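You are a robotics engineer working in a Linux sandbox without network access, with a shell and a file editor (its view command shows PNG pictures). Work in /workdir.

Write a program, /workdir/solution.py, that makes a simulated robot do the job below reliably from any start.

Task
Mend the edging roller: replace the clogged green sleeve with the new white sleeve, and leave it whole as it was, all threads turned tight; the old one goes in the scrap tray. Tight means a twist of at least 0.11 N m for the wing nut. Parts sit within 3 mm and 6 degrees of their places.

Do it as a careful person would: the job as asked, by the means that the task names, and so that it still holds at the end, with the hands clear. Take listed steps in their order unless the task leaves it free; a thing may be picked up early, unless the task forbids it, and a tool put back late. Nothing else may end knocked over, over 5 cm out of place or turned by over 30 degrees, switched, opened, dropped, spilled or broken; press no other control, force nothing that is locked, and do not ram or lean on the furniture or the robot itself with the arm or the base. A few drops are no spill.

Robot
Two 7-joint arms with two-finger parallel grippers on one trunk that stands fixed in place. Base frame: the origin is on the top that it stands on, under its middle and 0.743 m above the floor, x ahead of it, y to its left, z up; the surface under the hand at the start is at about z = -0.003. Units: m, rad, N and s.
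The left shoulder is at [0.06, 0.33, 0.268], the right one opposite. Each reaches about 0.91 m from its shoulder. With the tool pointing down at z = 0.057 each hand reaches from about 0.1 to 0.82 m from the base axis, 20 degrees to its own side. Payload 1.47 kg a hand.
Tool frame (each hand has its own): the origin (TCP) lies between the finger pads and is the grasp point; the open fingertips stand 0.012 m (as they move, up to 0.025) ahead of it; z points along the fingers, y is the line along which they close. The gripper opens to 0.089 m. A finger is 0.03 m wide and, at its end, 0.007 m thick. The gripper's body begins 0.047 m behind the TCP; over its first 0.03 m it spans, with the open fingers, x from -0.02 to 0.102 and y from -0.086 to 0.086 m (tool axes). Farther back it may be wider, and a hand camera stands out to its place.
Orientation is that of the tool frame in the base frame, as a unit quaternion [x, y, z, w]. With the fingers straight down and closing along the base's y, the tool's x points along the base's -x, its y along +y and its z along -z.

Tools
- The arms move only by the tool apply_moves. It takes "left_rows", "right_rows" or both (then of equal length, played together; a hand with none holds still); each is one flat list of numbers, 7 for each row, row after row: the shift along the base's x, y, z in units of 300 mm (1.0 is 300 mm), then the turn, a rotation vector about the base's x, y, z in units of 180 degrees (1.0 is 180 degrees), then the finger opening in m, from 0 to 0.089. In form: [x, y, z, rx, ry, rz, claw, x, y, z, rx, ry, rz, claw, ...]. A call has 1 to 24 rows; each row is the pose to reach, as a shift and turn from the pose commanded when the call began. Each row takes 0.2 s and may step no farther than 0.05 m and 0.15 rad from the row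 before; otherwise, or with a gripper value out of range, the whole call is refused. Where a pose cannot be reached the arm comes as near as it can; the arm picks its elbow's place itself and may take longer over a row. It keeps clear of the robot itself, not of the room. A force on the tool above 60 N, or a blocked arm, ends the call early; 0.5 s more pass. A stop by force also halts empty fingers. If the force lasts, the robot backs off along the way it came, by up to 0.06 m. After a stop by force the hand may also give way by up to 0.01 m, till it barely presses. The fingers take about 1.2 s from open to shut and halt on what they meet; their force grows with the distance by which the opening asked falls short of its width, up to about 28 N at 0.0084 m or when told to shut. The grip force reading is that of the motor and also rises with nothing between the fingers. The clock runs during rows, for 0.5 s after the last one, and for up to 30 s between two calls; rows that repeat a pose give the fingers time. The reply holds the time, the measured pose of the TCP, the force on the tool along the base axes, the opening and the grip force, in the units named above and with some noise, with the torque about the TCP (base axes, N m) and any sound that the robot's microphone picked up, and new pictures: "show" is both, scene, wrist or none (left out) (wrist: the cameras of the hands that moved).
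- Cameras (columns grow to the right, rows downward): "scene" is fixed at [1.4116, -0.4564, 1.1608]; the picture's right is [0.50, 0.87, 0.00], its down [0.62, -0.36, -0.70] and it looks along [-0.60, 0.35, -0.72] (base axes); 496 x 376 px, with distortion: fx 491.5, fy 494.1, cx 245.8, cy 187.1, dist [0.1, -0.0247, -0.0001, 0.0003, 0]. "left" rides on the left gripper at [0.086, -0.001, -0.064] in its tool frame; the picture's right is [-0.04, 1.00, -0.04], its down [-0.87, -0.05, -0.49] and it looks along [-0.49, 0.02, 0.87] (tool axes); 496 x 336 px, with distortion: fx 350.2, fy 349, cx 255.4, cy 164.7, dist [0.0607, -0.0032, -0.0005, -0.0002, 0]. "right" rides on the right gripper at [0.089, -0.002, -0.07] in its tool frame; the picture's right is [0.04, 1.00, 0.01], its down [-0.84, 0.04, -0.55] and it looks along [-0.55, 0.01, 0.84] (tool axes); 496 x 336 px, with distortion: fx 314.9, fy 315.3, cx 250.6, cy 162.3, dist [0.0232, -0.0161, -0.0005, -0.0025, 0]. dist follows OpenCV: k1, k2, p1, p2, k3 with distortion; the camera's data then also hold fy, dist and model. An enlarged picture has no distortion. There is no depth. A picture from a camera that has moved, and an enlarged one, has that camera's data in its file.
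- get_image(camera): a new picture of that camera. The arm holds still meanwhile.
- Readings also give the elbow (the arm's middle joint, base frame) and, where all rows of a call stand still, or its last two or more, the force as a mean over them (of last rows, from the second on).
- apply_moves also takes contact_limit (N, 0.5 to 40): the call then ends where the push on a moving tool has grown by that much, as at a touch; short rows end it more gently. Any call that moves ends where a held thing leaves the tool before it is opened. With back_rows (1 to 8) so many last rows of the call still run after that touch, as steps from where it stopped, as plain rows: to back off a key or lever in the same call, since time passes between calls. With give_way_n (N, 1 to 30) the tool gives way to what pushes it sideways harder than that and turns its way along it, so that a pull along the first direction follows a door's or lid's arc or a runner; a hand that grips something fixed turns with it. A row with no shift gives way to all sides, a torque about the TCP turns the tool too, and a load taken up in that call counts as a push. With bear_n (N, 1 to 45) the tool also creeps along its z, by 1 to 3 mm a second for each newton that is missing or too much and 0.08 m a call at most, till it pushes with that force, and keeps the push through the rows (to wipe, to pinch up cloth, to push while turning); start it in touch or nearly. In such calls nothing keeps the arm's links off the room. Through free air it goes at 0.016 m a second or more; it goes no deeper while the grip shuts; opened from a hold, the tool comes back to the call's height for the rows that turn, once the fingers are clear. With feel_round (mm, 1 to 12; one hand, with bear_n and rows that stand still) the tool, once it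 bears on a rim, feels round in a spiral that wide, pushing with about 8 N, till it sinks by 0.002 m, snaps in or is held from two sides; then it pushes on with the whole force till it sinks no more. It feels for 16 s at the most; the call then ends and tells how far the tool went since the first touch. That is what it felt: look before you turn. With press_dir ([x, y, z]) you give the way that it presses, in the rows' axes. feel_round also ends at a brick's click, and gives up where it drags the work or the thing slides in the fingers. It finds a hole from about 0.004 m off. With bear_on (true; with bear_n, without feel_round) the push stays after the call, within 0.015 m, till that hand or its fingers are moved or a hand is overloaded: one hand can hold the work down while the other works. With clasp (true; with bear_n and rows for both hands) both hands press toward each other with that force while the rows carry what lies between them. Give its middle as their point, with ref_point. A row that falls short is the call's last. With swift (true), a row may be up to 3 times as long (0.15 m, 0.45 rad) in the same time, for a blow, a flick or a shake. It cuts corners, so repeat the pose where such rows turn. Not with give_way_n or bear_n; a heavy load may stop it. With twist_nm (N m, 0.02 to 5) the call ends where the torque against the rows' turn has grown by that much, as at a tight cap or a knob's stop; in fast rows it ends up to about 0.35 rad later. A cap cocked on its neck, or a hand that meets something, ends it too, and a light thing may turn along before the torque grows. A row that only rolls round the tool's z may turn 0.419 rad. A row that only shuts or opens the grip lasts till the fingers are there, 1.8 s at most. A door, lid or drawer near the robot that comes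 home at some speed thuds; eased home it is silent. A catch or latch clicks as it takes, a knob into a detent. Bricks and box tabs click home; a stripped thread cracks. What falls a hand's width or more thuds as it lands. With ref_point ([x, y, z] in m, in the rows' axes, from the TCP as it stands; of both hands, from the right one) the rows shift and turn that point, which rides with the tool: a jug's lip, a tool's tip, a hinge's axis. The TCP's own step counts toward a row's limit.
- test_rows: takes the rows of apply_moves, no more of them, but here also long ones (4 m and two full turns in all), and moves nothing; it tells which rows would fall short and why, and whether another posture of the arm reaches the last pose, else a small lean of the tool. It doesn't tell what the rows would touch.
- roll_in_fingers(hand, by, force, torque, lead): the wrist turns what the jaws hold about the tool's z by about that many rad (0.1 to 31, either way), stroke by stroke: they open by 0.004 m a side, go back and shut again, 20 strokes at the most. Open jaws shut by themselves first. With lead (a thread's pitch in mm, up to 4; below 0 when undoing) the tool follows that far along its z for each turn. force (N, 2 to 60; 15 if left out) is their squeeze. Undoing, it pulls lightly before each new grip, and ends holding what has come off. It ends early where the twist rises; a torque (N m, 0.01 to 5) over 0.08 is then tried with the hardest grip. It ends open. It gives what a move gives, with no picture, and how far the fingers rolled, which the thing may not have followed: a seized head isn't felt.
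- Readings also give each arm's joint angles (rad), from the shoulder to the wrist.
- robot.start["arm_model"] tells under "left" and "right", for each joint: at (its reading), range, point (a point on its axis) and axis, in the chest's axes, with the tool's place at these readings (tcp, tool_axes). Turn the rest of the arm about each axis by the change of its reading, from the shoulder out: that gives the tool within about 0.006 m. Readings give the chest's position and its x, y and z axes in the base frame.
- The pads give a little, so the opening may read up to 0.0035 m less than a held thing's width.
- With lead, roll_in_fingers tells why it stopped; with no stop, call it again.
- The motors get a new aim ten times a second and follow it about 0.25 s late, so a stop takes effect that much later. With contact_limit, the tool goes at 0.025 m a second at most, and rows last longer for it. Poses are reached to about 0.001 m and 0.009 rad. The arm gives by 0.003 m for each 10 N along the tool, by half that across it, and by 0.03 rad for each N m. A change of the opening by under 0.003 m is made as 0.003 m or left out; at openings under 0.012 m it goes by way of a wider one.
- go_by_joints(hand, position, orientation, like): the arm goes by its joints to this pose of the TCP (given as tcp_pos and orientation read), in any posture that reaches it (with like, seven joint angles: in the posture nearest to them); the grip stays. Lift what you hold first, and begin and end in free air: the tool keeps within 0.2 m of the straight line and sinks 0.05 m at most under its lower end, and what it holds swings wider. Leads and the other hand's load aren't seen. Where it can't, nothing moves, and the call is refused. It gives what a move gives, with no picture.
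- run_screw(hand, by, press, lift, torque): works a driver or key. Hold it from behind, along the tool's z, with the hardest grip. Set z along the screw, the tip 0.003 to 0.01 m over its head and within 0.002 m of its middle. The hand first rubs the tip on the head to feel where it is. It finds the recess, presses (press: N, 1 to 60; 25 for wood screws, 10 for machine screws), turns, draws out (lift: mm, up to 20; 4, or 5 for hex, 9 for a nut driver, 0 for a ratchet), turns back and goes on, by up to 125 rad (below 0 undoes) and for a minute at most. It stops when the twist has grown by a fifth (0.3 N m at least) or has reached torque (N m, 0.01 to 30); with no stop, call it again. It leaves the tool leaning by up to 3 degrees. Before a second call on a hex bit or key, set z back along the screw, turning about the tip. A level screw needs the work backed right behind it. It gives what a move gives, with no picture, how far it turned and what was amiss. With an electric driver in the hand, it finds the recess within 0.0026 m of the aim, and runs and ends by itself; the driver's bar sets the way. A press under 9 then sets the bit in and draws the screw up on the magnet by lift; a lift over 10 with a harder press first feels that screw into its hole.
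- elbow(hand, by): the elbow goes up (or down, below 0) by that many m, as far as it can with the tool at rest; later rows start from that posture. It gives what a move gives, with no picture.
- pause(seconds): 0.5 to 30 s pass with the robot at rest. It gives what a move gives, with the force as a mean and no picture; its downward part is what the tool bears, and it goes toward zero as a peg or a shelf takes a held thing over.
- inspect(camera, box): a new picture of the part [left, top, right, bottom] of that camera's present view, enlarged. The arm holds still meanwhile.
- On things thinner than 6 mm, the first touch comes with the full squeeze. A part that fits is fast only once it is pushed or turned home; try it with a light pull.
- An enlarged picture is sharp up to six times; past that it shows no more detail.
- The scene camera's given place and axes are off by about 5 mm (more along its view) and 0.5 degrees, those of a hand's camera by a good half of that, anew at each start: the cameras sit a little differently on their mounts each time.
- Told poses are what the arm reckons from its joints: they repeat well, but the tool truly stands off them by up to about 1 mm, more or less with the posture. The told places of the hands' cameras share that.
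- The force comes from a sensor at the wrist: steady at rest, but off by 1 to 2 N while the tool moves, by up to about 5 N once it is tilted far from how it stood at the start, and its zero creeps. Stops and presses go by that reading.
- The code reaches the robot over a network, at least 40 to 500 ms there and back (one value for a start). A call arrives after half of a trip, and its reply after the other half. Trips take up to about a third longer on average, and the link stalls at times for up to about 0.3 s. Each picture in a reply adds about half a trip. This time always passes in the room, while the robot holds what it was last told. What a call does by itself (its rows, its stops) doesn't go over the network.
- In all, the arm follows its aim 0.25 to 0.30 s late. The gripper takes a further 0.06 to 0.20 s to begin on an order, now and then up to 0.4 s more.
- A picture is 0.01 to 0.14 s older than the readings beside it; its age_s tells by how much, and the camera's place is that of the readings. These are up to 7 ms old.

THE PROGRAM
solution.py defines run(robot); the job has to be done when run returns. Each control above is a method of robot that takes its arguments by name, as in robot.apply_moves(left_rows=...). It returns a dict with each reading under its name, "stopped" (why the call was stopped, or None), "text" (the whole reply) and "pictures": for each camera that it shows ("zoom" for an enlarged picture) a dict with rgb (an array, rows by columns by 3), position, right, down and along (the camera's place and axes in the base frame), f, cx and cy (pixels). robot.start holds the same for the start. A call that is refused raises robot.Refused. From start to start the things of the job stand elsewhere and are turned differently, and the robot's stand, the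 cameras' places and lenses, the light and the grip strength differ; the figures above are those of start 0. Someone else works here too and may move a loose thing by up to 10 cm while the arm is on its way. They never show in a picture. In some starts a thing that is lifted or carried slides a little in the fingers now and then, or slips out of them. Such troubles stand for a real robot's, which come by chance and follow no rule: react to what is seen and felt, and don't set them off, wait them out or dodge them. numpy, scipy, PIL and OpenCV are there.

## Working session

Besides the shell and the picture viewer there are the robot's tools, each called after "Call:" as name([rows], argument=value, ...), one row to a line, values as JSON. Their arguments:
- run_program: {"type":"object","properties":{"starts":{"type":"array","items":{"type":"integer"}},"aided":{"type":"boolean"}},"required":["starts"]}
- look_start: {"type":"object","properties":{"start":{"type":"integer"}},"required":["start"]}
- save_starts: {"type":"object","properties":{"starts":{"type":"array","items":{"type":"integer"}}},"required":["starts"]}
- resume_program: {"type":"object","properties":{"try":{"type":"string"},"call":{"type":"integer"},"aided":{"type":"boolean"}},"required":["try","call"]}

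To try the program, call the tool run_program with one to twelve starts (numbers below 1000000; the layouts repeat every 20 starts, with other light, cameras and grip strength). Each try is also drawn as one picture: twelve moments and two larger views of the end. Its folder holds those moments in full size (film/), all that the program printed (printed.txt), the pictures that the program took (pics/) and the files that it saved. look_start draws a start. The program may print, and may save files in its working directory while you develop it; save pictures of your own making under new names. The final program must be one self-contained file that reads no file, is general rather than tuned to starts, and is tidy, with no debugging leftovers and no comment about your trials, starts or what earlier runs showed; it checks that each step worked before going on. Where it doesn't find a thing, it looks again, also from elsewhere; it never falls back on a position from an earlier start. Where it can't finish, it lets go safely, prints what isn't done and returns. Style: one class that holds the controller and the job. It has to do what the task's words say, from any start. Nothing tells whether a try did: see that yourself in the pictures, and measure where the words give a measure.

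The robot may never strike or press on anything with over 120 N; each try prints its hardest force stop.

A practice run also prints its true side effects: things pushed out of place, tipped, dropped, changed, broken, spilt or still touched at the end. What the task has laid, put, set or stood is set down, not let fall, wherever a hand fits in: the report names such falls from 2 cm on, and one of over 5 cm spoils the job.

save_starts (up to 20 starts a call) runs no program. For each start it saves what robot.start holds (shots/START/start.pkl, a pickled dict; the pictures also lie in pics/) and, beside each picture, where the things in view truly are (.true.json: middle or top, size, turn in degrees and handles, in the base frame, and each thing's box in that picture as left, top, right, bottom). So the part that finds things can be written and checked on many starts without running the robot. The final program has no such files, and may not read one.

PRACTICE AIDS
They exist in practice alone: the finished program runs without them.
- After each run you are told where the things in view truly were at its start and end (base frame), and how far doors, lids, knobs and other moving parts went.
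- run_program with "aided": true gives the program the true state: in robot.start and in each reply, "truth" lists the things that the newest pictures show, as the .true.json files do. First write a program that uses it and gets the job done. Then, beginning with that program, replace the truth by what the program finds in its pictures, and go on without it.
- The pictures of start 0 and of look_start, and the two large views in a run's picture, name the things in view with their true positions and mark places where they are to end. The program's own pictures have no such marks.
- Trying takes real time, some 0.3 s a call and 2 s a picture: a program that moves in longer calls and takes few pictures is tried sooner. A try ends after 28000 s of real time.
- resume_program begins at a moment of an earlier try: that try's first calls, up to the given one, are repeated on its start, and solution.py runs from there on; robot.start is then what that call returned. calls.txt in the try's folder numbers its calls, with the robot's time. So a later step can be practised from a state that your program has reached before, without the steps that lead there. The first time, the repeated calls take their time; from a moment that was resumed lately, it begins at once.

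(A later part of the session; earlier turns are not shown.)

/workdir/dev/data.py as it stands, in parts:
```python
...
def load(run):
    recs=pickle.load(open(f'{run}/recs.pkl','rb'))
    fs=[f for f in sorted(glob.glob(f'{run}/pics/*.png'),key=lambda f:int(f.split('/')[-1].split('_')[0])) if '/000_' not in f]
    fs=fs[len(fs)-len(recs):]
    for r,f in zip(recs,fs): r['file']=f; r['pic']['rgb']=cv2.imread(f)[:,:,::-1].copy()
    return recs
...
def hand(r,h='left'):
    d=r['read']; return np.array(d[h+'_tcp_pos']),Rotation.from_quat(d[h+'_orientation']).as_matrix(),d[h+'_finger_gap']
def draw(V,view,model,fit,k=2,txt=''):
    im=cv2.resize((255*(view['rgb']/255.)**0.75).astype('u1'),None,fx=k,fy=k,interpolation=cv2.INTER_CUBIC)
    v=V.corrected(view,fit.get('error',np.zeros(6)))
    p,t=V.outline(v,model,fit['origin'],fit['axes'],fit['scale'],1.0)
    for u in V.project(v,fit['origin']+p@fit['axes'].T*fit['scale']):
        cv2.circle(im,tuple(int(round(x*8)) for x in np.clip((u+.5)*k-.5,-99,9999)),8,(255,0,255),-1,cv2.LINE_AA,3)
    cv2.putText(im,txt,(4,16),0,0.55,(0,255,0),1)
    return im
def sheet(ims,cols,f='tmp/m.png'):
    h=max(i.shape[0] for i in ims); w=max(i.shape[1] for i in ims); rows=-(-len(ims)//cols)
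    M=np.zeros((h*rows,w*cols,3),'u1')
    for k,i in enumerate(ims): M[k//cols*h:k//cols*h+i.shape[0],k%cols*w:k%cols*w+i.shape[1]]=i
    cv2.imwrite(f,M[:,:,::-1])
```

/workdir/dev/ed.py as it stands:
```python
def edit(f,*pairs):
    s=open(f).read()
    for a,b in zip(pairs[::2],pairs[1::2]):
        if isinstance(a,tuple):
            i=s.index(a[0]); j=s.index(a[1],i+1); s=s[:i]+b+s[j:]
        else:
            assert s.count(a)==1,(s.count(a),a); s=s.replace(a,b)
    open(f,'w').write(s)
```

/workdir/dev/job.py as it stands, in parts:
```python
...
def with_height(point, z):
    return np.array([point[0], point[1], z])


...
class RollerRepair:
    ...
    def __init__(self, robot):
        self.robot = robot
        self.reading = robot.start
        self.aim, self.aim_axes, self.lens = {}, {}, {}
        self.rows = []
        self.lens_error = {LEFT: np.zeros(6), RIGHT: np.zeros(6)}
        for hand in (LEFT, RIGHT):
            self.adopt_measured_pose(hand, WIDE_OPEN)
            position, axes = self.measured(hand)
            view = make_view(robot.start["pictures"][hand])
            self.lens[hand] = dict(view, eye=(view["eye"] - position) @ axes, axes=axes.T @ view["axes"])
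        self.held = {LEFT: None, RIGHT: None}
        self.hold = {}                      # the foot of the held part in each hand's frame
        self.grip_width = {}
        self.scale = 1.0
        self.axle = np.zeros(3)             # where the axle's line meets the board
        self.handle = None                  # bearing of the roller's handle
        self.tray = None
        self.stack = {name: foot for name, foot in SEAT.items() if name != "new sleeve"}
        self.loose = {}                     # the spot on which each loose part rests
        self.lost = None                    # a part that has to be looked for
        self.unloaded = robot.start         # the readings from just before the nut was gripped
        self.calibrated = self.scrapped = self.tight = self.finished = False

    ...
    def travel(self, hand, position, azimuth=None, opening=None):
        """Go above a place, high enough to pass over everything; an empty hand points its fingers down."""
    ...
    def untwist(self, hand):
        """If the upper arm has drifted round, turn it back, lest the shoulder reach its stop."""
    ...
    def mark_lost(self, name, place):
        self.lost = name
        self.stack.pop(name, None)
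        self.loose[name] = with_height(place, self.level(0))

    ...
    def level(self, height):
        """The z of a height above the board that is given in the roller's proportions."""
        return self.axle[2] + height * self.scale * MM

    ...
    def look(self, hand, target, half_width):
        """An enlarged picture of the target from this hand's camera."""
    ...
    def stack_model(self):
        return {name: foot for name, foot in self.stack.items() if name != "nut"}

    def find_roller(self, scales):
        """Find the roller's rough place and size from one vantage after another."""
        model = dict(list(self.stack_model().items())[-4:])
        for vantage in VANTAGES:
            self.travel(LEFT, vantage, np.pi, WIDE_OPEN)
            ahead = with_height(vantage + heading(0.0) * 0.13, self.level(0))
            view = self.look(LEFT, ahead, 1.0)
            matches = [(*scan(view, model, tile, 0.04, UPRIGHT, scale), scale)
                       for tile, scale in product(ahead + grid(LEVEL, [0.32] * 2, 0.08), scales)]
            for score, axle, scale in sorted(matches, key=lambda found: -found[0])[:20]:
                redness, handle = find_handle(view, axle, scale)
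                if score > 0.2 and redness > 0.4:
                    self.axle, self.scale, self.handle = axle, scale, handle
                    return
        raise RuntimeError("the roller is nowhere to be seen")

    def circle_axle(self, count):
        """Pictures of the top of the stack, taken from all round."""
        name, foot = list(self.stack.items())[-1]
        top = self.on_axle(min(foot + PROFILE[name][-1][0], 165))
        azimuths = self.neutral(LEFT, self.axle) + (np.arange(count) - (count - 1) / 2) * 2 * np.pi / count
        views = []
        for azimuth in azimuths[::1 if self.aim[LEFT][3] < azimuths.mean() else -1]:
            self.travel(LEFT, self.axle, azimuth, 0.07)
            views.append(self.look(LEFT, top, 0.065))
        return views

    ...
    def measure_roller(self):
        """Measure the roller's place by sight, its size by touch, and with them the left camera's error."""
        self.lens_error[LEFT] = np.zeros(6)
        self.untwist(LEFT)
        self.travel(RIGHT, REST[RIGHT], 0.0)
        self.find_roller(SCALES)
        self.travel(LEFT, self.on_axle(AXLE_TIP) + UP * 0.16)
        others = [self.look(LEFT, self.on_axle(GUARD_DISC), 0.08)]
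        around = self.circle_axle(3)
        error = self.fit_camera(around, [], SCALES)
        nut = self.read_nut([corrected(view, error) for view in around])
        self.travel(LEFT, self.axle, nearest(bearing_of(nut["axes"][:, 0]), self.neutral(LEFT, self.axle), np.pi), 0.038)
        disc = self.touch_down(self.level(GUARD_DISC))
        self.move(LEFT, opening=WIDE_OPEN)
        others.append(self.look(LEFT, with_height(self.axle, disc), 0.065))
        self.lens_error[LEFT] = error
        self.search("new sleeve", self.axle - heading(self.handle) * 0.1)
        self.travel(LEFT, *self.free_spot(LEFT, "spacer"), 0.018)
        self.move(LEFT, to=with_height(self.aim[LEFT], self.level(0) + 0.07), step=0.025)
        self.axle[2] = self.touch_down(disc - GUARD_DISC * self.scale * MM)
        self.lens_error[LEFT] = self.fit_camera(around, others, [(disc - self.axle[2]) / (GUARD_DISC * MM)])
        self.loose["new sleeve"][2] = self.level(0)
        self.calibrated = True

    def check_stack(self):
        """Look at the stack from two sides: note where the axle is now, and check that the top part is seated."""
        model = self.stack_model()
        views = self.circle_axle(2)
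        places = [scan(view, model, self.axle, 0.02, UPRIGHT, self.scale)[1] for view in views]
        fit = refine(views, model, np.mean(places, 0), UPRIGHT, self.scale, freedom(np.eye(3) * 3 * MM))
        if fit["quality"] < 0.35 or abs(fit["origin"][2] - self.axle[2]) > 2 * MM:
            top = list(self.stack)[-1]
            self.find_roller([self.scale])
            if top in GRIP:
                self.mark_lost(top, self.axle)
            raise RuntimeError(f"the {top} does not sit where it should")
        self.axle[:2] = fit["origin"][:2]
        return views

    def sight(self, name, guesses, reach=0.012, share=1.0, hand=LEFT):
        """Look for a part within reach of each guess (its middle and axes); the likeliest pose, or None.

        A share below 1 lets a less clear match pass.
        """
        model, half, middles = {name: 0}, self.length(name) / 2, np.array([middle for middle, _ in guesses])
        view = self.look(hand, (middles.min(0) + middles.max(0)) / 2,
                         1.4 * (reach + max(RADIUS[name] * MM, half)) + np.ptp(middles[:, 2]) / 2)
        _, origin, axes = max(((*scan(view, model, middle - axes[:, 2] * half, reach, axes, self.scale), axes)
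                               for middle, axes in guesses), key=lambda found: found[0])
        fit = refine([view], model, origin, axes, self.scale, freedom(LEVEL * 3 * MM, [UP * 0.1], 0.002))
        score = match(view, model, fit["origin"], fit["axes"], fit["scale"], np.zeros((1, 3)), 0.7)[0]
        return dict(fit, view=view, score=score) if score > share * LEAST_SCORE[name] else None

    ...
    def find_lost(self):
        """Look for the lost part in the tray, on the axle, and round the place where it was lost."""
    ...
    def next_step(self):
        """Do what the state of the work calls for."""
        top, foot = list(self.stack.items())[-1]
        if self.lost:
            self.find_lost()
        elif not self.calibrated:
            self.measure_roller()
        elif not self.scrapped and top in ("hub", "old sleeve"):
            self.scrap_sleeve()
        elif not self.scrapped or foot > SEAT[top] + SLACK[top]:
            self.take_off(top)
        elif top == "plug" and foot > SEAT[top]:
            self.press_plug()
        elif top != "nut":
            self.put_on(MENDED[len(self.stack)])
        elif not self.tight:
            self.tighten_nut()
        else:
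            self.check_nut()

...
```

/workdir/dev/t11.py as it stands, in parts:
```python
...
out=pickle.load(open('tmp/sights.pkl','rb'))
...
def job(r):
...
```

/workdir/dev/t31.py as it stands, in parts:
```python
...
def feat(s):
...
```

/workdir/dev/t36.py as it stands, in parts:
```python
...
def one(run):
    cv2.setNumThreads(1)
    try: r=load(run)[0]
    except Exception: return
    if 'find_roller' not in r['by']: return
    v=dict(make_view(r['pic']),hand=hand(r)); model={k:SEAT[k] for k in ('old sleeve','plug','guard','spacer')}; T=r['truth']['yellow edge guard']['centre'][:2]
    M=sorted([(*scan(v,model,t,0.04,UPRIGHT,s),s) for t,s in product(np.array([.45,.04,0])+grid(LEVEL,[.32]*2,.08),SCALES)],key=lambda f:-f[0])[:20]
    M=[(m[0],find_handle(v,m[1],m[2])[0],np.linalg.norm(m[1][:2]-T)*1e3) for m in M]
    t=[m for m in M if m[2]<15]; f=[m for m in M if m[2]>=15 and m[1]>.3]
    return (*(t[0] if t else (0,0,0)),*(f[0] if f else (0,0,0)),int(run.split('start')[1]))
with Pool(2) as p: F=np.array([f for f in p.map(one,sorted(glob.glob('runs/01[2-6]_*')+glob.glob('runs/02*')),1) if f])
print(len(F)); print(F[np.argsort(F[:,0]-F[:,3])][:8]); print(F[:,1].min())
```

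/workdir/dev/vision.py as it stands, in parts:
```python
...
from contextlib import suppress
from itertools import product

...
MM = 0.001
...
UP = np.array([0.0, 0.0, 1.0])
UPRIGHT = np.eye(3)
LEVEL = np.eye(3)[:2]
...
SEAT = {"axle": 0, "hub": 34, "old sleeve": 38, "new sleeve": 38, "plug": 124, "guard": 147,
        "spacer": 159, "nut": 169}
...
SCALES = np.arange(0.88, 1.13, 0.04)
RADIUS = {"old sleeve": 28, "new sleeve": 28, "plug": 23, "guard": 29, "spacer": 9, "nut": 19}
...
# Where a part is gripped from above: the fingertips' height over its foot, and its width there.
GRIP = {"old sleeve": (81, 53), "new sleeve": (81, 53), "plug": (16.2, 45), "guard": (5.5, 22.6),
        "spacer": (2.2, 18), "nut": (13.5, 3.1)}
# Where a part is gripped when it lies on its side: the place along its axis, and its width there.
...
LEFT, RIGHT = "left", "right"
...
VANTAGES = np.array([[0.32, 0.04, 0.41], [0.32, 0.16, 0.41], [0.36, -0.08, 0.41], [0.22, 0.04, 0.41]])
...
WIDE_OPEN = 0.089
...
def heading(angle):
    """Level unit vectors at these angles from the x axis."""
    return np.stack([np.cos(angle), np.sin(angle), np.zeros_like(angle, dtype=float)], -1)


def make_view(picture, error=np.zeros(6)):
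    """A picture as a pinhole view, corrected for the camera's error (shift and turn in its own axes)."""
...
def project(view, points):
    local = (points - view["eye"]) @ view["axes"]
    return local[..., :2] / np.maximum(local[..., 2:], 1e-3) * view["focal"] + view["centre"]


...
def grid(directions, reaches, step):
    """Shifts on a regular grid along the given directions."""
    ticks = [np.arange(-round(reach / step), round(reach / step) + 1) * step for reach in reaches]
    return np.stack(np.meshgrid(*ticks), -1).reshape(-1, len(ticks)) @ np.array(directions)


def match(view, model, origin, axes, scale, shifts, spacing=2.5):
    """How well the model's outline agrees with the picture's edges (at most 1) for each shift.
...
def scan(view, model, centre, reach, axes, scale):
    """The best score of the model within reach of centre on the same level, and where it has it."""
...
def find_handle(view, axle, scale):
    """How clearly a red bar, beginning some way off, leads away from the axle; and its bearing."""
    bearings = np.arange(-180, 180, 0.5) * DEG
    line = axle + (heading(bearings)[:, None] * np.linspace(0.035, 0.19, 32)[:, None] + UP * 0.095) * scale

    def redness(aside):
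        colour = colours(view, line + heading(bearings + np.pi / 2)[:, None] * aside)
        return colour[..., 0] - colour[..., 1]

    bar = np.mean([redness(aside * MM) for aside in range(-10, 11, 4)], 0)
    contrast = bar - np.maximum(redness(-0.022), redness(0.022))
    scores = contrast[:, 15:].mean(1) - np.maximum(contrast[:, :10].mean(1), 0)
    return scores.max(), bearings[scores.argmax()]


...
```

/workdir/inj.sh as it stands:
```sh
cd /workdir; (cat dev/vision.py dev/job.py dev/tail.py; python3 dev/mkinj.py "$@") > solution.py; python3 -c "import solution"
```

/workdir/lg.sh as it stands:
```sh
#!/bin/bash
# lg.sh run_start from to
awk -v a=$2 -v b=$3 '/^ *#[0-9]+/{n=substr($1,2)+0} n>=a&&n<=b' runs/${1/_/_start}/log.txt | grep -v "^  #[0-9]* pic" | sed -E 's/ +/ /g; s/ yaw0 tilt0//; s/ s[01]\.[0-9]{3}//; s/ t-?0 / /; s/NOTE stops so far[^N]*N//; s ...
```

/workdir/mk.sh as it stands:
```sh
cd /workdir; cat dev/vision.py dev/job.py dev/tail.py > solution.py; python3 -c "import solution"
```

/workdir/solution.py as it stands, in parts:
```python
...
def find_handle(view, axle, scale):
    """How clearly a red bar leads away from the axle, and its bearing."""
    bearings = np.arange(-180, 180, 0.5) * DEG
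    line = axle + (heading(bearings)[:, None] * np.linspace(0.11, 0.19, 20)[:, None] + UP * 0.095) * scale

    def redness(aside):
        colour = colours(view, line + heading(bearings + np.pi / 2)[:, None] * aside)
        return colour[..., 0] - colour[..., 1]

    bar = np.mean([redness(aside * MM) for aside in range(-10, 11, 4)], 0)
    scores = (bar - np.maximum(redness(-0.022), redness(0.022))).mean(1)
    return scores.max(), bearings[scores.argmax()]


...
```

```bash
cd /workdir && cat > tmp/a.py <<'E'
import sys; sys.path.insert(0,'dev')
from data import *
import vision as V
from vision import *
ims=[]
for run in ('016_start102','016_start105','015_start110'):
    r=load('runs/'+run)[0]
    v=dict(make_view(r['pic']),hand=hand(r)); model={k:SEAT[k] for k in ('old sleeve','plug','guard','spacer')}; T=r['truth']['yellow edge guard']['centre'][:2]
    M=sorted([(*scan(v,model,t,0.04,UPRIGHT,s),s) for t,s in product(np.array([.45,.04,0])+grid(LEVEL,[.32]*2,.08),SCALES)],key=lambda f:-f[0])[:20]
    f=[m for m in M if np.linalg.norm(m[1][:2]-T)>.015 and find_handle(v,m[1],m[2])[0]>.3][0]; print(f,T)
    ims.append(draw(V,v,model,dict(origin=f[1],axes=UPRIGHT,scale=f[2]),2)[80:600,300:760])
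sheet(ims,3)
E
python3 tmp/a.py
```

```text
(np.float32(0.24535875), array([0.45, 0.06, 0.  ]), np.float64(1.04)) [0.381, 0.025]
(np.float32(0.23918086), array([0.49, 0.03, 0.  ]), np.float64(0.92)) [0.413, -0.002]
(np.float32(0.22758192), array([0.49, 0.06, 0.  ]), np.float64(0.88)) [0.4, 0.025]
```

View /workdir/tmp/m.png

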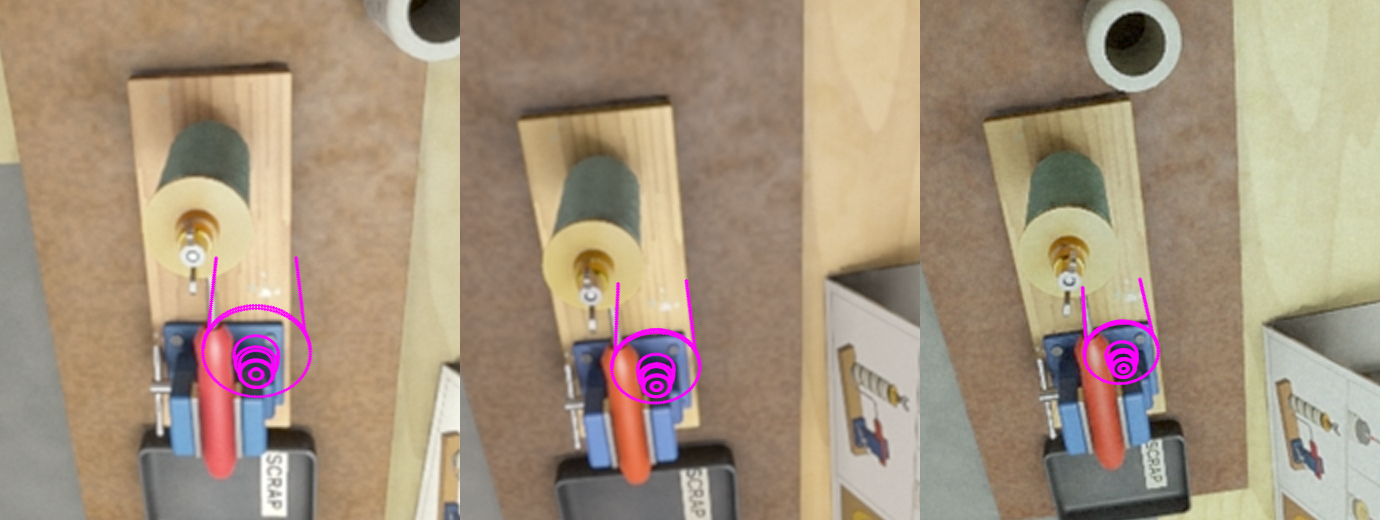

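```bash
cd /workdir && python3 - <<'E'
import sys; sys.path.insert(0,'dev')
from ed import edit
edit('dev/vision.py',
'"""How clearly a red bar, beginning some way off, leads away from the axle; and its bearing."""','"""How clearly a red bar leads away from the axle, and its bearing."""',
'np.linspace(0.035, 0.19, 32)[:, None]','np.linspace(0.11, 0.19, 20)[:, None]',
'''    contrast = bar - np.maximum(redness(-0.022), redness(0.022))
    scores = contrast[:, 15:].mean(1) - np.maximum(contrast[:, :10].mean(1), 0)
''','''    scores = (bar - np.maximum(redness(-0.022), redness(0.022))).mean(1)
''')
E
cat > dev/t37.py <<'E'
import sys,re,glob,pickle; sys.path.insert(0,'dev')
from data import *
from vision import *
from multiprocessing import Pool
model={k:SEAT[k] for k in ('old sleeve','plug','guard','spacer')}
def one(run):
    cv2.setNumThreads(1); out=[]
    try: R=load(run)
    except Exception: return out
    first=True
    for r in R:
        v=lambda:dict(make_view(r['pic']),hand=hand(r))
        if r['by'][-2]=='measure_roller' and first:
            first=False; w=v(); out.append((1,max(scan(w,model,r['axle'],.025,UPRIGHT,s)[0] for s in SCALES)))
        elif r['by'][-2]=='sight' and r['cam']=='left' and r['read']['left_tcp_pos'][2]>.32 and r['pic']['f']<1500 and len(out)<25:
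            p=r['axle']+[.085,.035,0]; w=v()
            if np.all(np.abs(project(w,p+UP*.15)-[248,165])<[170,100]): out.append((0,max(scan(w,model,p,.025,UPRIGHT,s)[0] for s in SCALES)))
    return out
with Pool(2) as p: F=np.array(sum(p.map(one,sorted(glob.glob('runs/01[2-6]_*')+glob.glob('runs/02*')),1),[]))
for k in (1,0): print(k,(F[:,0]==k).sum(),np.quantile(F[F[:,0]==k,1],[0,.05,.5,.95,1]))
E
time OMP_NUM_THREADS=1 OPENBLAS_NUM_THREADS=1 python3 dev/t37.py
```

```text
1 42 [0.26 0.3  0.35 0.45 0.5 ]
0 34 [0.08 0.08 0.15 0.22 0.23]
real	0m32.721s
user	1m2.224s
sys	0m1.752s
```

```bash
cd /workdir && python3 - <<'E'
import sys; sys.path.insert(0,'dev')
from ed import edit
edit('dev/job.py',
('    def find_roller(','    def circle_axle('),
'''    def find_roller(self, scales):
        """Find the roller's rough place and size by its stack and its handle, from one vantage after another."""
        model = dict(list(self.stack_model().items())[-4:])
        for vantage in islice(self.vantages, len(VANTAGES)):
            self.travel(LEFT, vantage, np.pi, WIDE_OPEN)
            ahead = with_height(vantage + heading(0.0) * 0.13, self.level(0))
            view = self.look(LEFT, ahead, 1.0)
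            stacks = [(*scan(view, model, tile, 0.04, UPRIGHT, scale), scale)
                      for tile, scale in product(ahead + grid(LEVEL, [0.32] * 2, 0.08), scales)]
            rollers = [(score, *find_handle(view, axle, scale), axle, scale)
                       for score, axle, scale in sorted(stacks, key=lambda found: -found[0])[:20]]
            score, redness, handle, axle, scale = max(rollers, key=lambda found: found[0] * found[1])
            if score > 0.2 and redness > 0.4:
                self.axle, self.scale, self.handle = axle, scale, handle
                return
        raise RuntimeError("the roller is nowhere to be seen")

''',
'''        self.tray = None
''','''        self.tray = None
        self.vantages = cycle(VANTAGES)
''',
'''        if self.lost:
            self.find_lost()
        elif not self.calibrated:
            self.measure_roller()
''','''        if not self.calibrated:
            self.measure_roller()
        elif self.lost:
            self.find_lost()
''',
'''        self.lens_error[LEFT] = np.zeros(6)
        self.untwist(LEFT)
''','''        self.lens_error[LEFT] = np.zeros(6)
        self.stack = {name: foot for name, foot in SEAT.items() if name != "new sleeve"}
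        self.loose, self.lost = {}, None
        self.untwist(LEFT)
''',
'''        self.stack = {name: foot for name, foot in SEAT.items() if name != "new sleeve"}
        self.loose = {}  ''','''        self.stack = {}                     # the height of each part on the axle, from the bottom up
        self.loose = {}  ''')
edit('dev/vision.py','from itertools import product','from itertools import cycle, islice, product')
edit('dev/t36.py',"    t=[m for","    M.sort(key=lambda m:-m[0]*m[1])\n    t=[m for","F[:,0]-F[:,3]","F[:,0]*F[:,1]/(F[:,3]*F[:,4]+1e-3)","print(F[:,1].min())","print(F[:,:3].min(0),F[:,:3].max(0))")
E
time OMP_NUM_THREADS=1 OPENBLAS_NUM_THREADS=1 python3 dev/t36.py
```

```text
42
[[  0.31   1.09   2.21   0.22   1.16  27.46 115.  ]
 [  0.28   0.72   4.32   0.23   0.65  91.37  17.  ]
 [  0.32   0.69   5.22   0.24   0.64  91.37  17.  ]
 [  0.31   0.8    4.7    0.25   0.7   91.57 113.  ]
 [  0.34   0.82   5.77   0.25   0.72  94.73 117.  ]
 [  0.41   1.05   3.48   0.27   1.05  19.04 107.  ]
 [  0.29   0.95   2.72   0.23   0.79  96.88 110.  ]
 [  0.37   1.23   3.26   0.24   1.23  21.04 127.  ]]
[0.26 0.69 0.71] [0.47 1.23 9.08]
real	1m14.960s
user	2m26.586s
sys	0m1.400s
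```

```bash
cd /workdir && python3 - <<'E'
import sys; sys.path.insert(0,'dev')
from ed import edit
edit('dev/job.py',
'''        top, foot = list(self.stack.items())[-1]
        if not self.calibrated:
            self.measure_roller()
        elif self.lost:
''','''        if not self.calibrated:
            self.measure_roller()
        top, foot = list(self.stack.items())[-1]
        if self.lost:
''',
'def find_roller(self, scales):','def find_roller(self, model, scales):',
'''        model = dict(list(self.stack_model().items())[-4:])
''','''        model = dict(list(model.items())[-4:])
''',
'self.find_roller(SCALES)','self.find_roller(self.stack_model(), SCALES)',
'''            self.find_roller([self.scale])
            if top in GRIP:
                self.mark_lost(top, self.axle)
''','''            if top in GRIP:
                self.mark_lost(top, self.axle)
            self.find_roller(model, [self.scale])
''')
E
./mk.sh; n=$(grep -n -m1 "> stand_up" runs/020_start123/log.txt | cut -d: -f1); grep "TRUE new" runs/020_start123/log.txt | sed -n 2,8p; ./lg.sh 020_123 378 412 140 | grep -v "None 0\|is_other\|swing"
```

```text
      TRUE new sleeve [361.  37. 190.] yaw -135.0 tilt 0
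      TRUE new sleeve [347.  26. 185.] yaw -134.0 tilt 20
      TRUE new sleeve [258.  34. -13.] yaw -91.0 tilt 90
      TRUE new sleeve [330. 148. 250.] yaw -16.0 tilt 90
      TRUE new sleeve [320. 114. 126.] yaw -60.0 tilt 0
      TRUE new sleeve [323. 126.  36.] yaw -57.0 tilt 0
      TRUE new sleeve [324. 126.  10.] yaw -57.0 tilt 0
 = sight (new sleeve [290.6 35. 22.1] 0.04 90 0.7 left) -> at[209.5 34.7 22.1] yaw89 tilt90 q0.88 sc0.64 0.47
 = sight (new sleeve [256.6 33.9 22.1]) -> at[209.2 34.7 22.1] yaw89 tilt90 q0.41 sc0.33 0.25
 #384 566s L [256.1 34. 226.4] az-147 F [-0.4 0. -0.2] Tz 0.01 gap 88.7 
 = sight (new sleeve [256.9 34.1 25.3]) -> at[210.1 35. 25.3] yaw89 tilt90 q0.64 sc0.47 0.4
 #387 570s L [257.2 34.1 226.4] az34 F [-0.1 0.2 -0.3] Tz 0.01 gap 88.7 
 = sight (new sleeve [257.6 34.1 25.3]) -> at[210.8 34.8 25.3] yaw89 tilt90 q0.61 sc0.51 0.41
 = examine (new sleeve at[209.2 34.7 22.1] yaw89 tilt90 q0.41 sc0.33) -> at[210.4 35. 22.1] yaw89 tilt90 q0.53 s0.942 sc0.51 
> stand_up (new sleeve at[210.4 35. 22.1] yaw89 tilt90 q0.53 sc0.51)
 #390 574s L [234.1 35. 226.2] az179 F [-0.1 0.1 0. ] Tz 0.02 gap 66.0 
> pinch (new sleeve [233.9 34.6 22.1])
 #391 578s L [234.2 35. 141.6] az179 F [-0.2 -0.1 -0.1] Tz 0.02 gap 66.0 
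 #392 582s L [234.2 35. 57.6] az179 F [-0.3 0. 0. ] Tz 0.02 gap 66.0 
 #393 586s L [234.2 35.1 32.7] az179 F [-0.1 0.1 -0.1] Tz 0.02 gap 66.0 
 #394 588s L [234.2 35.1 32.8] az179 F [-0.2 0.2 0.5] Tz 0.02 gap 50.3 
 = free_spot (left new sleeve 1.571) -> ([323.5 125.4 -3.3] -1.833) 
 #395 592s L [323.6 125.4 296.8] az-105 F [-0.3 0.2 -0.4] Tz 0.01 gap 50.3 
 TRUE new sleeve [330. 148. 250.] yaw -16.0 tilt 90
 #396 595s L [323.6 125.1 197.1] az127 t90 F [-0.3 0.8 0.5] Tz -0.11 gap 50.3 
 TRUE new sleeve [320. 114. 126.] yaw -60.0 tilt 0
> set_down (left [323.5 125.4 67.4])
 #397 597s L [326.4 135.9 106.5] az-52 t90 F [-0.4 0.7 0.6] Tz -0.09 gap 50.0 
 TRUE new sleeve [323. 126. 36.] yaw -57.0 tilt 0
 #398 600s L [326.6 135.9 80.7] az0 t90 F [-0.5 0.8 0.5] Tz -0.08 gap 50.0 
 TRUE new sleeve [324. 126. 10.] yaw -57.0 tilt 0
 #399 603s L [327. 135.4 67.5] az0 t90 F [-0.4 0.9 1.6] Tz -0.07 gap 50.0 STOP
 TRUE new sleeve [324. 125. -4.] yaw -57.0 tilt 0
 #400 604s L [327. 135.4 67.5] az-52 t90 F [-0.6 0.6 0.7] Tz -0.06 gap 69.7 
 #401 606s L [326.1 135.7 107.6] az128 t90 F [-0.5 0.6 0.7] Tz -0.08 gap 69.7 
 #402 610s L [323.7 125.4 225.9] az-128 F [-0.9 0.1 -0.1] Tz 0.01 gap 88.7 
 = sight (new sleeve [323.5 125.4 43.8] 0.012 0 1 left) -> at[324.1 125.3 -3.3] q0.83 sc0.63 0.61
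 #405 612s L [324. 125.4 226.1] az-131 F [-0.4 0.1 -0.3] Tz 0.02 gap 73.4 
 #406 614s L [324.1 125.5 145.7] az-131 F [-0.4 0.2 0.1] Tz 0.02 gap 73.4 
 = sight (new sleeve [324.1 125.3 43.8]) -> at[323.9 125. -3.3] q0.88 sc0.70 0.58
 #408 615s L [324. 125. 125.5] az-131 F [-0.2 0.2 -0.2] Tz 0.01 gap 73.4 
 #409 617s L [323.7 125.1 95.5] az-131 F [-0.3 0.1 0.2] Tz 0.01 gap 73.4 
 = sight (new sleeve [323.9 125. 43.8]) -> at[324.1 125.1 -3.3] yaw-0 tilt0 q0.87 sc0.66 0.55
 #411 620s L [323.6 125.1 95.8] az-131 F [-0.2 0.1 0.5] Tz 0.02 gap 50.0 
 #412 623s L [427.9 29.4 289.5] az-131 F [-0.3 0.4 -0.1] Tz 0.02 gap 50.0 
 TRUE new sleeve [428. 30. 190.] yaw -56.0 tilt 0
```

```bash
cd /workdir && cat > tmp/a.py <<'E'
import pickle,sys; sys.path.insert(0,'dev')
from data import *
import vision as V
F=pickle.load(open('tmp/feat.pkl','rb'))
ims=[]
R={r['n']:r for r in load('runs/020_start123')}
for f in [f for f in F if f['run']=='020_123' and f['lean']==90 and f['ok'] and f['name']=='new sleeve'][-6:]:
    r=R[f['n']]
    v=dict(V.make_view(r['pic'],r['err']['left']),hand=hand(r)); ims.append(draw(V,v,{f['name']:0},f['fit'],1,f"{f['n']} {f['score']:.2f}"))
sheet(ims,3)
E
python3 tmp/a.py
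```

```text
(no output)
```

View /workdir/tmp/m.png

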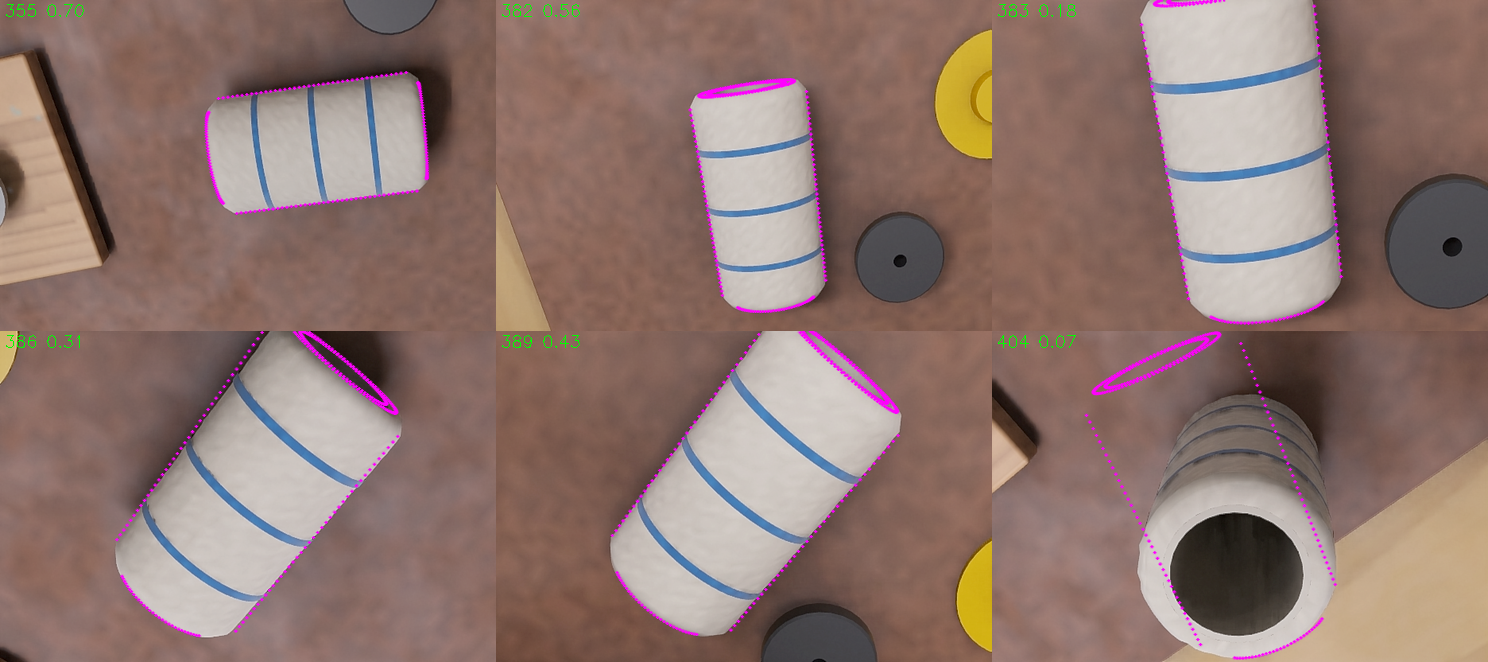

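```bash
cd /workdir && python3 - <<'E'
import sys; sys.path.insert(0,'dev')
from ed import edit
edit('dev/job.py','1.4 * (reach + max(RADIUS[name] * MM, half))','1.5 * (reach + np.hypot(RADIUS[name] * MM, half))')
E
cat > dev/t38.py <<'E'
"""offset between TCP and the true foot while a part is carried"""
import sys,re,glob,numpy as np
for run in sorted(sum([glob.glob(f'runs/{p}_start*') for p in sys.argv[1:]],[])):
    seq=[];out=[];p=None
    def flush():
        if seq and np.ptp([s[1] for s in seq])>1.7: out.append(f"{seq[0][0]}#{seq[0][2]}:"+'>'.join(dict.fromkeys('%.0f'%(s[1]-seq[0][1]) for s in seq)))
        seq.clear()
    for l in open(run+'/log.txt'):
        m=re.match(r'\s*#(\d+) \S+ ([LR]) \[([^\]]*)\].* t(-?\d+) F.* gap (\S+)',l)
        if m:
            if p is not None and m[2]=='L' and abs(float(m[5])-gap)>3: flush()
            if m[2]=='L': n=int(m[1]); p=np.array(m[3].split(),float); gap=float(m[5]); tl=abs(int(m[4]))
        m=re.match(r'\s*TRUE ([a-z ]+) \[([^\]]*)\]',l)
        if m and p is not None:
            q=np.array(m[2].split(),float); W={'nut':3.1,'spacer':18,'guard':22.6,'plug':45,'new sleeve':53}
            if m[1] in W and np.linalg.norm((p-q)[:2])<5 and abs(gap/W[m[1]]-1)<.11 and tl<3 and (not seq or seq[0][0]==m[1]): seq.append((m[1],p[2]-q[2],n))
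        if 'slipped' in l: out.append('DROP'+l.split('the')[1].replace(' slipped out of ',''))
        if 'INJECT' in l: out.append('inj')
    flush()
    if out: print(run[5:],*out)
E
python3 dev/t38.py 014 015 016 020; ./lg.sh 020_123 127 132 150 | grep -v "None\|swing"; ./lg.sh 020_123 183 185 150
```

```text
014_start13 nut#87:0>-0>-1>2>3 DROP plug guard#288:0>-0>-3
015_start102 nut#91:0>-0>2>1 spacer#115:0>-2>-3
015_start106 nut#358:0>-1>-0>-2>1
015_start110 nut#75:0>1>2
016_start105 guard#240:0>1>-1
016_start113 DROP plug new sleeve#233:0>-0>4 guard#404:0>-0>-1>-2
016_start114 DROP plug
016_start117 DROP nut
020_start120 inj DROP spacer inj DROP guard guard#343:0>1>2
020_start121 inj DROP spacer
020_start122 inj DROP new sleeve
020_start123 DROP guard DROP plug inj DROP new sleeve
020_start124 inj DROP old sleeve
020_start125 inj DROP nut
020_start126 inj DROP nut
020_start127 inj DROP guard
020_start128 inj DROP plug
020_start129 guard#278:0>-2 inj DROP spacer
020_start130 inj DROP new sleeve
020_start131 inj DROP nut inj DROP plug
 refine guard at[428.1 29.2 -3.2] q0.81 0.63
 #128 245s L [428.1 29.5 226. ] az51 F [-0.3 0.2 0. ] Tz 0.02 gap 40.8 
 #129 248s L [428.4 29.4 164.7] az51 F [-0.2 0. 0.2] Tz 0.02 gap 40.8 
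 #130 250s L [428.4 29.3 165. ] az51 F [-0.4 0.1 0.4] Tz 0.02 gap 21.8 
> lift_clear (left)
 #131 253s L [428.2 29.6 214.2] az51 F [-0.2 0.1 -0.1] Tz 0.01 gap 21.8 
 TRUE guard [428. 29. 184.] yaw 3.0 tilt 0
> park (left)
 = free_spot (left guard) -> ([282.6 -77.3 -3.3] -0.709) 
 #132 256s L [282.6 -77.3 226.1] az-41 F [-0.1 0.2 0.1] Tz 0.01 gap 0.0 STOP NOTE heard: thud : the held thing left the tool
 TRUE guard [281. -78. -3.] yaw -53.0 tilt 0
> mark_lost (guard [ 282.6 -77.3 226.1 -713.1 0. 0. ])
FAIL #132 park the guard slipped out of the fingers
> free_left_hand ()
 #183 333s R [ 359.6 -390.4 349.8] az-70 F [ 0.2 0.3 -0.2] Tz 0.02 gap 70.0 J [-0.3 -0.6 0. 2.2 0. 1.5 1. ]
 #184 335s R [ 359.8 -390. 349.7] az-70 F [-0.2 0.3 -0.2] Tz 0.02 gap 70.0 J [-0.3 -0.6 0. 2.2 0. 1.5 1. ]
> park (left)
 = free_spot (left plug) -> ([212.7 -80.3 -3.3] 0.2317) 
 #185 338s L [212.5 -80.3 229.4] az24 F [ 0. -0.1 0.3] Tz 0.0 gap 13.9 STOP NOTE heard: thud : the held thing left the tool
 TRUE plug [179. -26. -12.] yaw 67.0 tilt 103
> mark_lost (plug [212.5 -80.3 229.4 414.8 0.4 0. ])
FAIL #185 park the plug slipped out of the fingers
> free_left_hand ()
```

```bash
cd /workdir && grep "TRUE plug" runs/020_start123/log.txt | head -8; grep -n "slide " runs/016_start10[56]/log.txt runs/020_*/log.txt | awk '{d=$(NF-6)-$(NF-4); if (d>1||d<-1) print}' | head; ./lg.sh 016_113 231 240 140 | grep -v "sight\|swing"; ./lg.sh 014_13 86 96 120| grep -v "sight\|swing"
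```

```text
      TRUE plug [428.  29. 113.] yaw 3.0 tilt 0
      TRUE plug [427.  30. 126.] yaw -2.0 tilt 1
      TRUE plug [428.  31. 181.] yaw -2.0 tilt 1
      TRUE plug [179. -26. -12.] yaw 67.0 tilt 103
      TRUE plug [217. -28.  -3.] yaw 39.0 tilt 0
      TRUE plug [427.  29. 190.] yaw 38.0 tilt 0
      TRUE plug [427.  30. 240.] yaw 38.0 tilt 0
      TRUE plug [427.  30. 190.] yaw 38.0 tilt 0
 #232 413s L [333.3 147.5 106.4] az-117 F [0.2 0. 0.1] Tz 0.01 gap 56.0 
> lower_onto_axle (new sleeve 0.04216)
 #233 416s L [417.7 50. 320. ] az-117 F [ 0.4 0. -0.2] Tz 0.01 gap 56.0 
 TRUE new sleeve [418. 50. 213.] yaw 118.0 tilt 0
 #234 417s L [418.1 50.8 311. ] az-117 F [ 0. 0.1 -0.5] Tz 0.02 gap 56.0 
 TRUE new sleeve [418. 51. 204.] yaw 118.0 tilt 0
> note_slide ()
 slide new sleeve believed 203.6 seen 204.4 true 204.0 score 0.63
 #236 423s L [418. 50.9 253.8] az-117 F [-0.2 0.2 0. ] Tz 0.01 gap 56.0 
 TRUE new sleeve [418. 51. 147.] yaw 118.0 tilt 0
 #237 428s L [417.9 50.5 195.8] az-117 F [ 0. 0. -0.1] Tz 0.01 gap 55.6 
 TRUE new sleeve [417. 51. 85.] yaw 115.0 tilt 0
 #238 433s L [418.1 50.3 150. ] az-117 F [ 0.1 -0.2 1. ] Tz 0.01 gap 55.6 STOP
 TRUE new sleeve [418. 50. 39.] yaw 115.0 tilt 0
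> note_slide ()
 slide new sleeve believed 42.6 seen 39.2 true 39.0 score 0.64
 #240 435s L [418.2 50.2 149.9] az-117 F [ 0.2 -0.4 0.5] Tz 0.02 gap 75.6 
 #86 189s L [418. 50.5 223.3] az-128 F [0.5 0. 0.3] Tz 0.0 gap 3.2 
 #87 192s L [418.2 50.5 225.7] az52 F [0.6 0. 0. ] Tz -0.01 gap 3.2 
 TRUE nut [418. 50. 186.] yaw -128.0 tilt 0
 #88 193s L [418.2 50.5 227.5] az52 F [ 0.5 0. -0.1] Tz -0.01 gap 3.2 
 TRUE nut [418. 50. 188.] yaw -128.0 tilt 0
 #89 194s L [418.1 50.5 227.4] az52 F [ 0.5 0. -0.1] Tz -0.01 gap 3.2 
> lift_clear (left)
 #90 196s L [418. 50.6 245. ] az52 F [0.3 0.3 0.1] Tz -0.02 gap 3.2 
 TRUE nut [418. 51. 206.] yaw -128.0 tilt 0
> park (left)
 = free_spot (left nut) -> ([368.2 -54.8 -0.4] -1.619) 
 #91 199s L [368.2 -54.6 251. ] az-92 F [0.2 0.2 0.3] Tz -0.01 gap 3.2 
 TRUE nut [368. -54. 211.] yaw 88.0 tilt 0
 #92 201s L [368.4 -54.9 301.4] az-93 F [ 0.9 0. -0.1] Tz 0.0 gap 3.2 J [ 0.4 0.1 0.6 1.8 -0. 1.3 -0.7]
 TRUE nut [369. -54. 262.] yaw 87.0 tilt 0
 #93 202s L [368.2 -55.2 301.2] az-93 F [-0.1 0.1 0.2] Tz -0.01 gap 3.2 J [ 0.7 0. 0.2 1.8 -0. 1.3 -0.7]
 TRUE nut [368. -55. 262.] yaw 87.0 tilt 0
 #94 203s L [368. -54.6 251.1] az-93 F [-0.2 0.4 0.7] Tz 0.0 gap 3.2 
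 TRUE nut [368. -54. 212.] yaw 87.0 tilt 0
 #95 206s L [368.3 -54.9 77.9] az-93 F [0.1 0.6 0. ] Tz -0.01 gap 3.2 
 TRUE nut [368. -55. 36.] yaw 87.0 tilt 1
 #96 209s L [368. -54.9 51.8] az-93 F [0.3 0. 0.4] Tz -0.01 gap 3.2 
 TRUE nut [368. -55. 9.] yaw 87.0 tilt 1awk: cmd. line:1: (FILENAME=- FNR=1) fatal: attempt to access field -3
```

```bash
cd /workdir && python3 - <<'E'
import sys; sys.path.insert(0,'dev')
from ed import edit
edit('dev/vision.py','"plug": (16.2, 45), "guard": (5.5, 22.6)','"plug": (14.4, 45), "guard": (4.1, 22.6)','"spacer": (2.2, 18), "nut": (13.5, 3.1)','"spacer": (1.2, 18), "nut": (13.1, 3.1)')
E
./inj.sh 1:spacer:park:30 2:new_sleeve:mid:20 4:old_sleeve:tray:0 10:new_sleeve:bring:0 11:plug:park:15 12:nut:park:10
```

```text
(no output)
```

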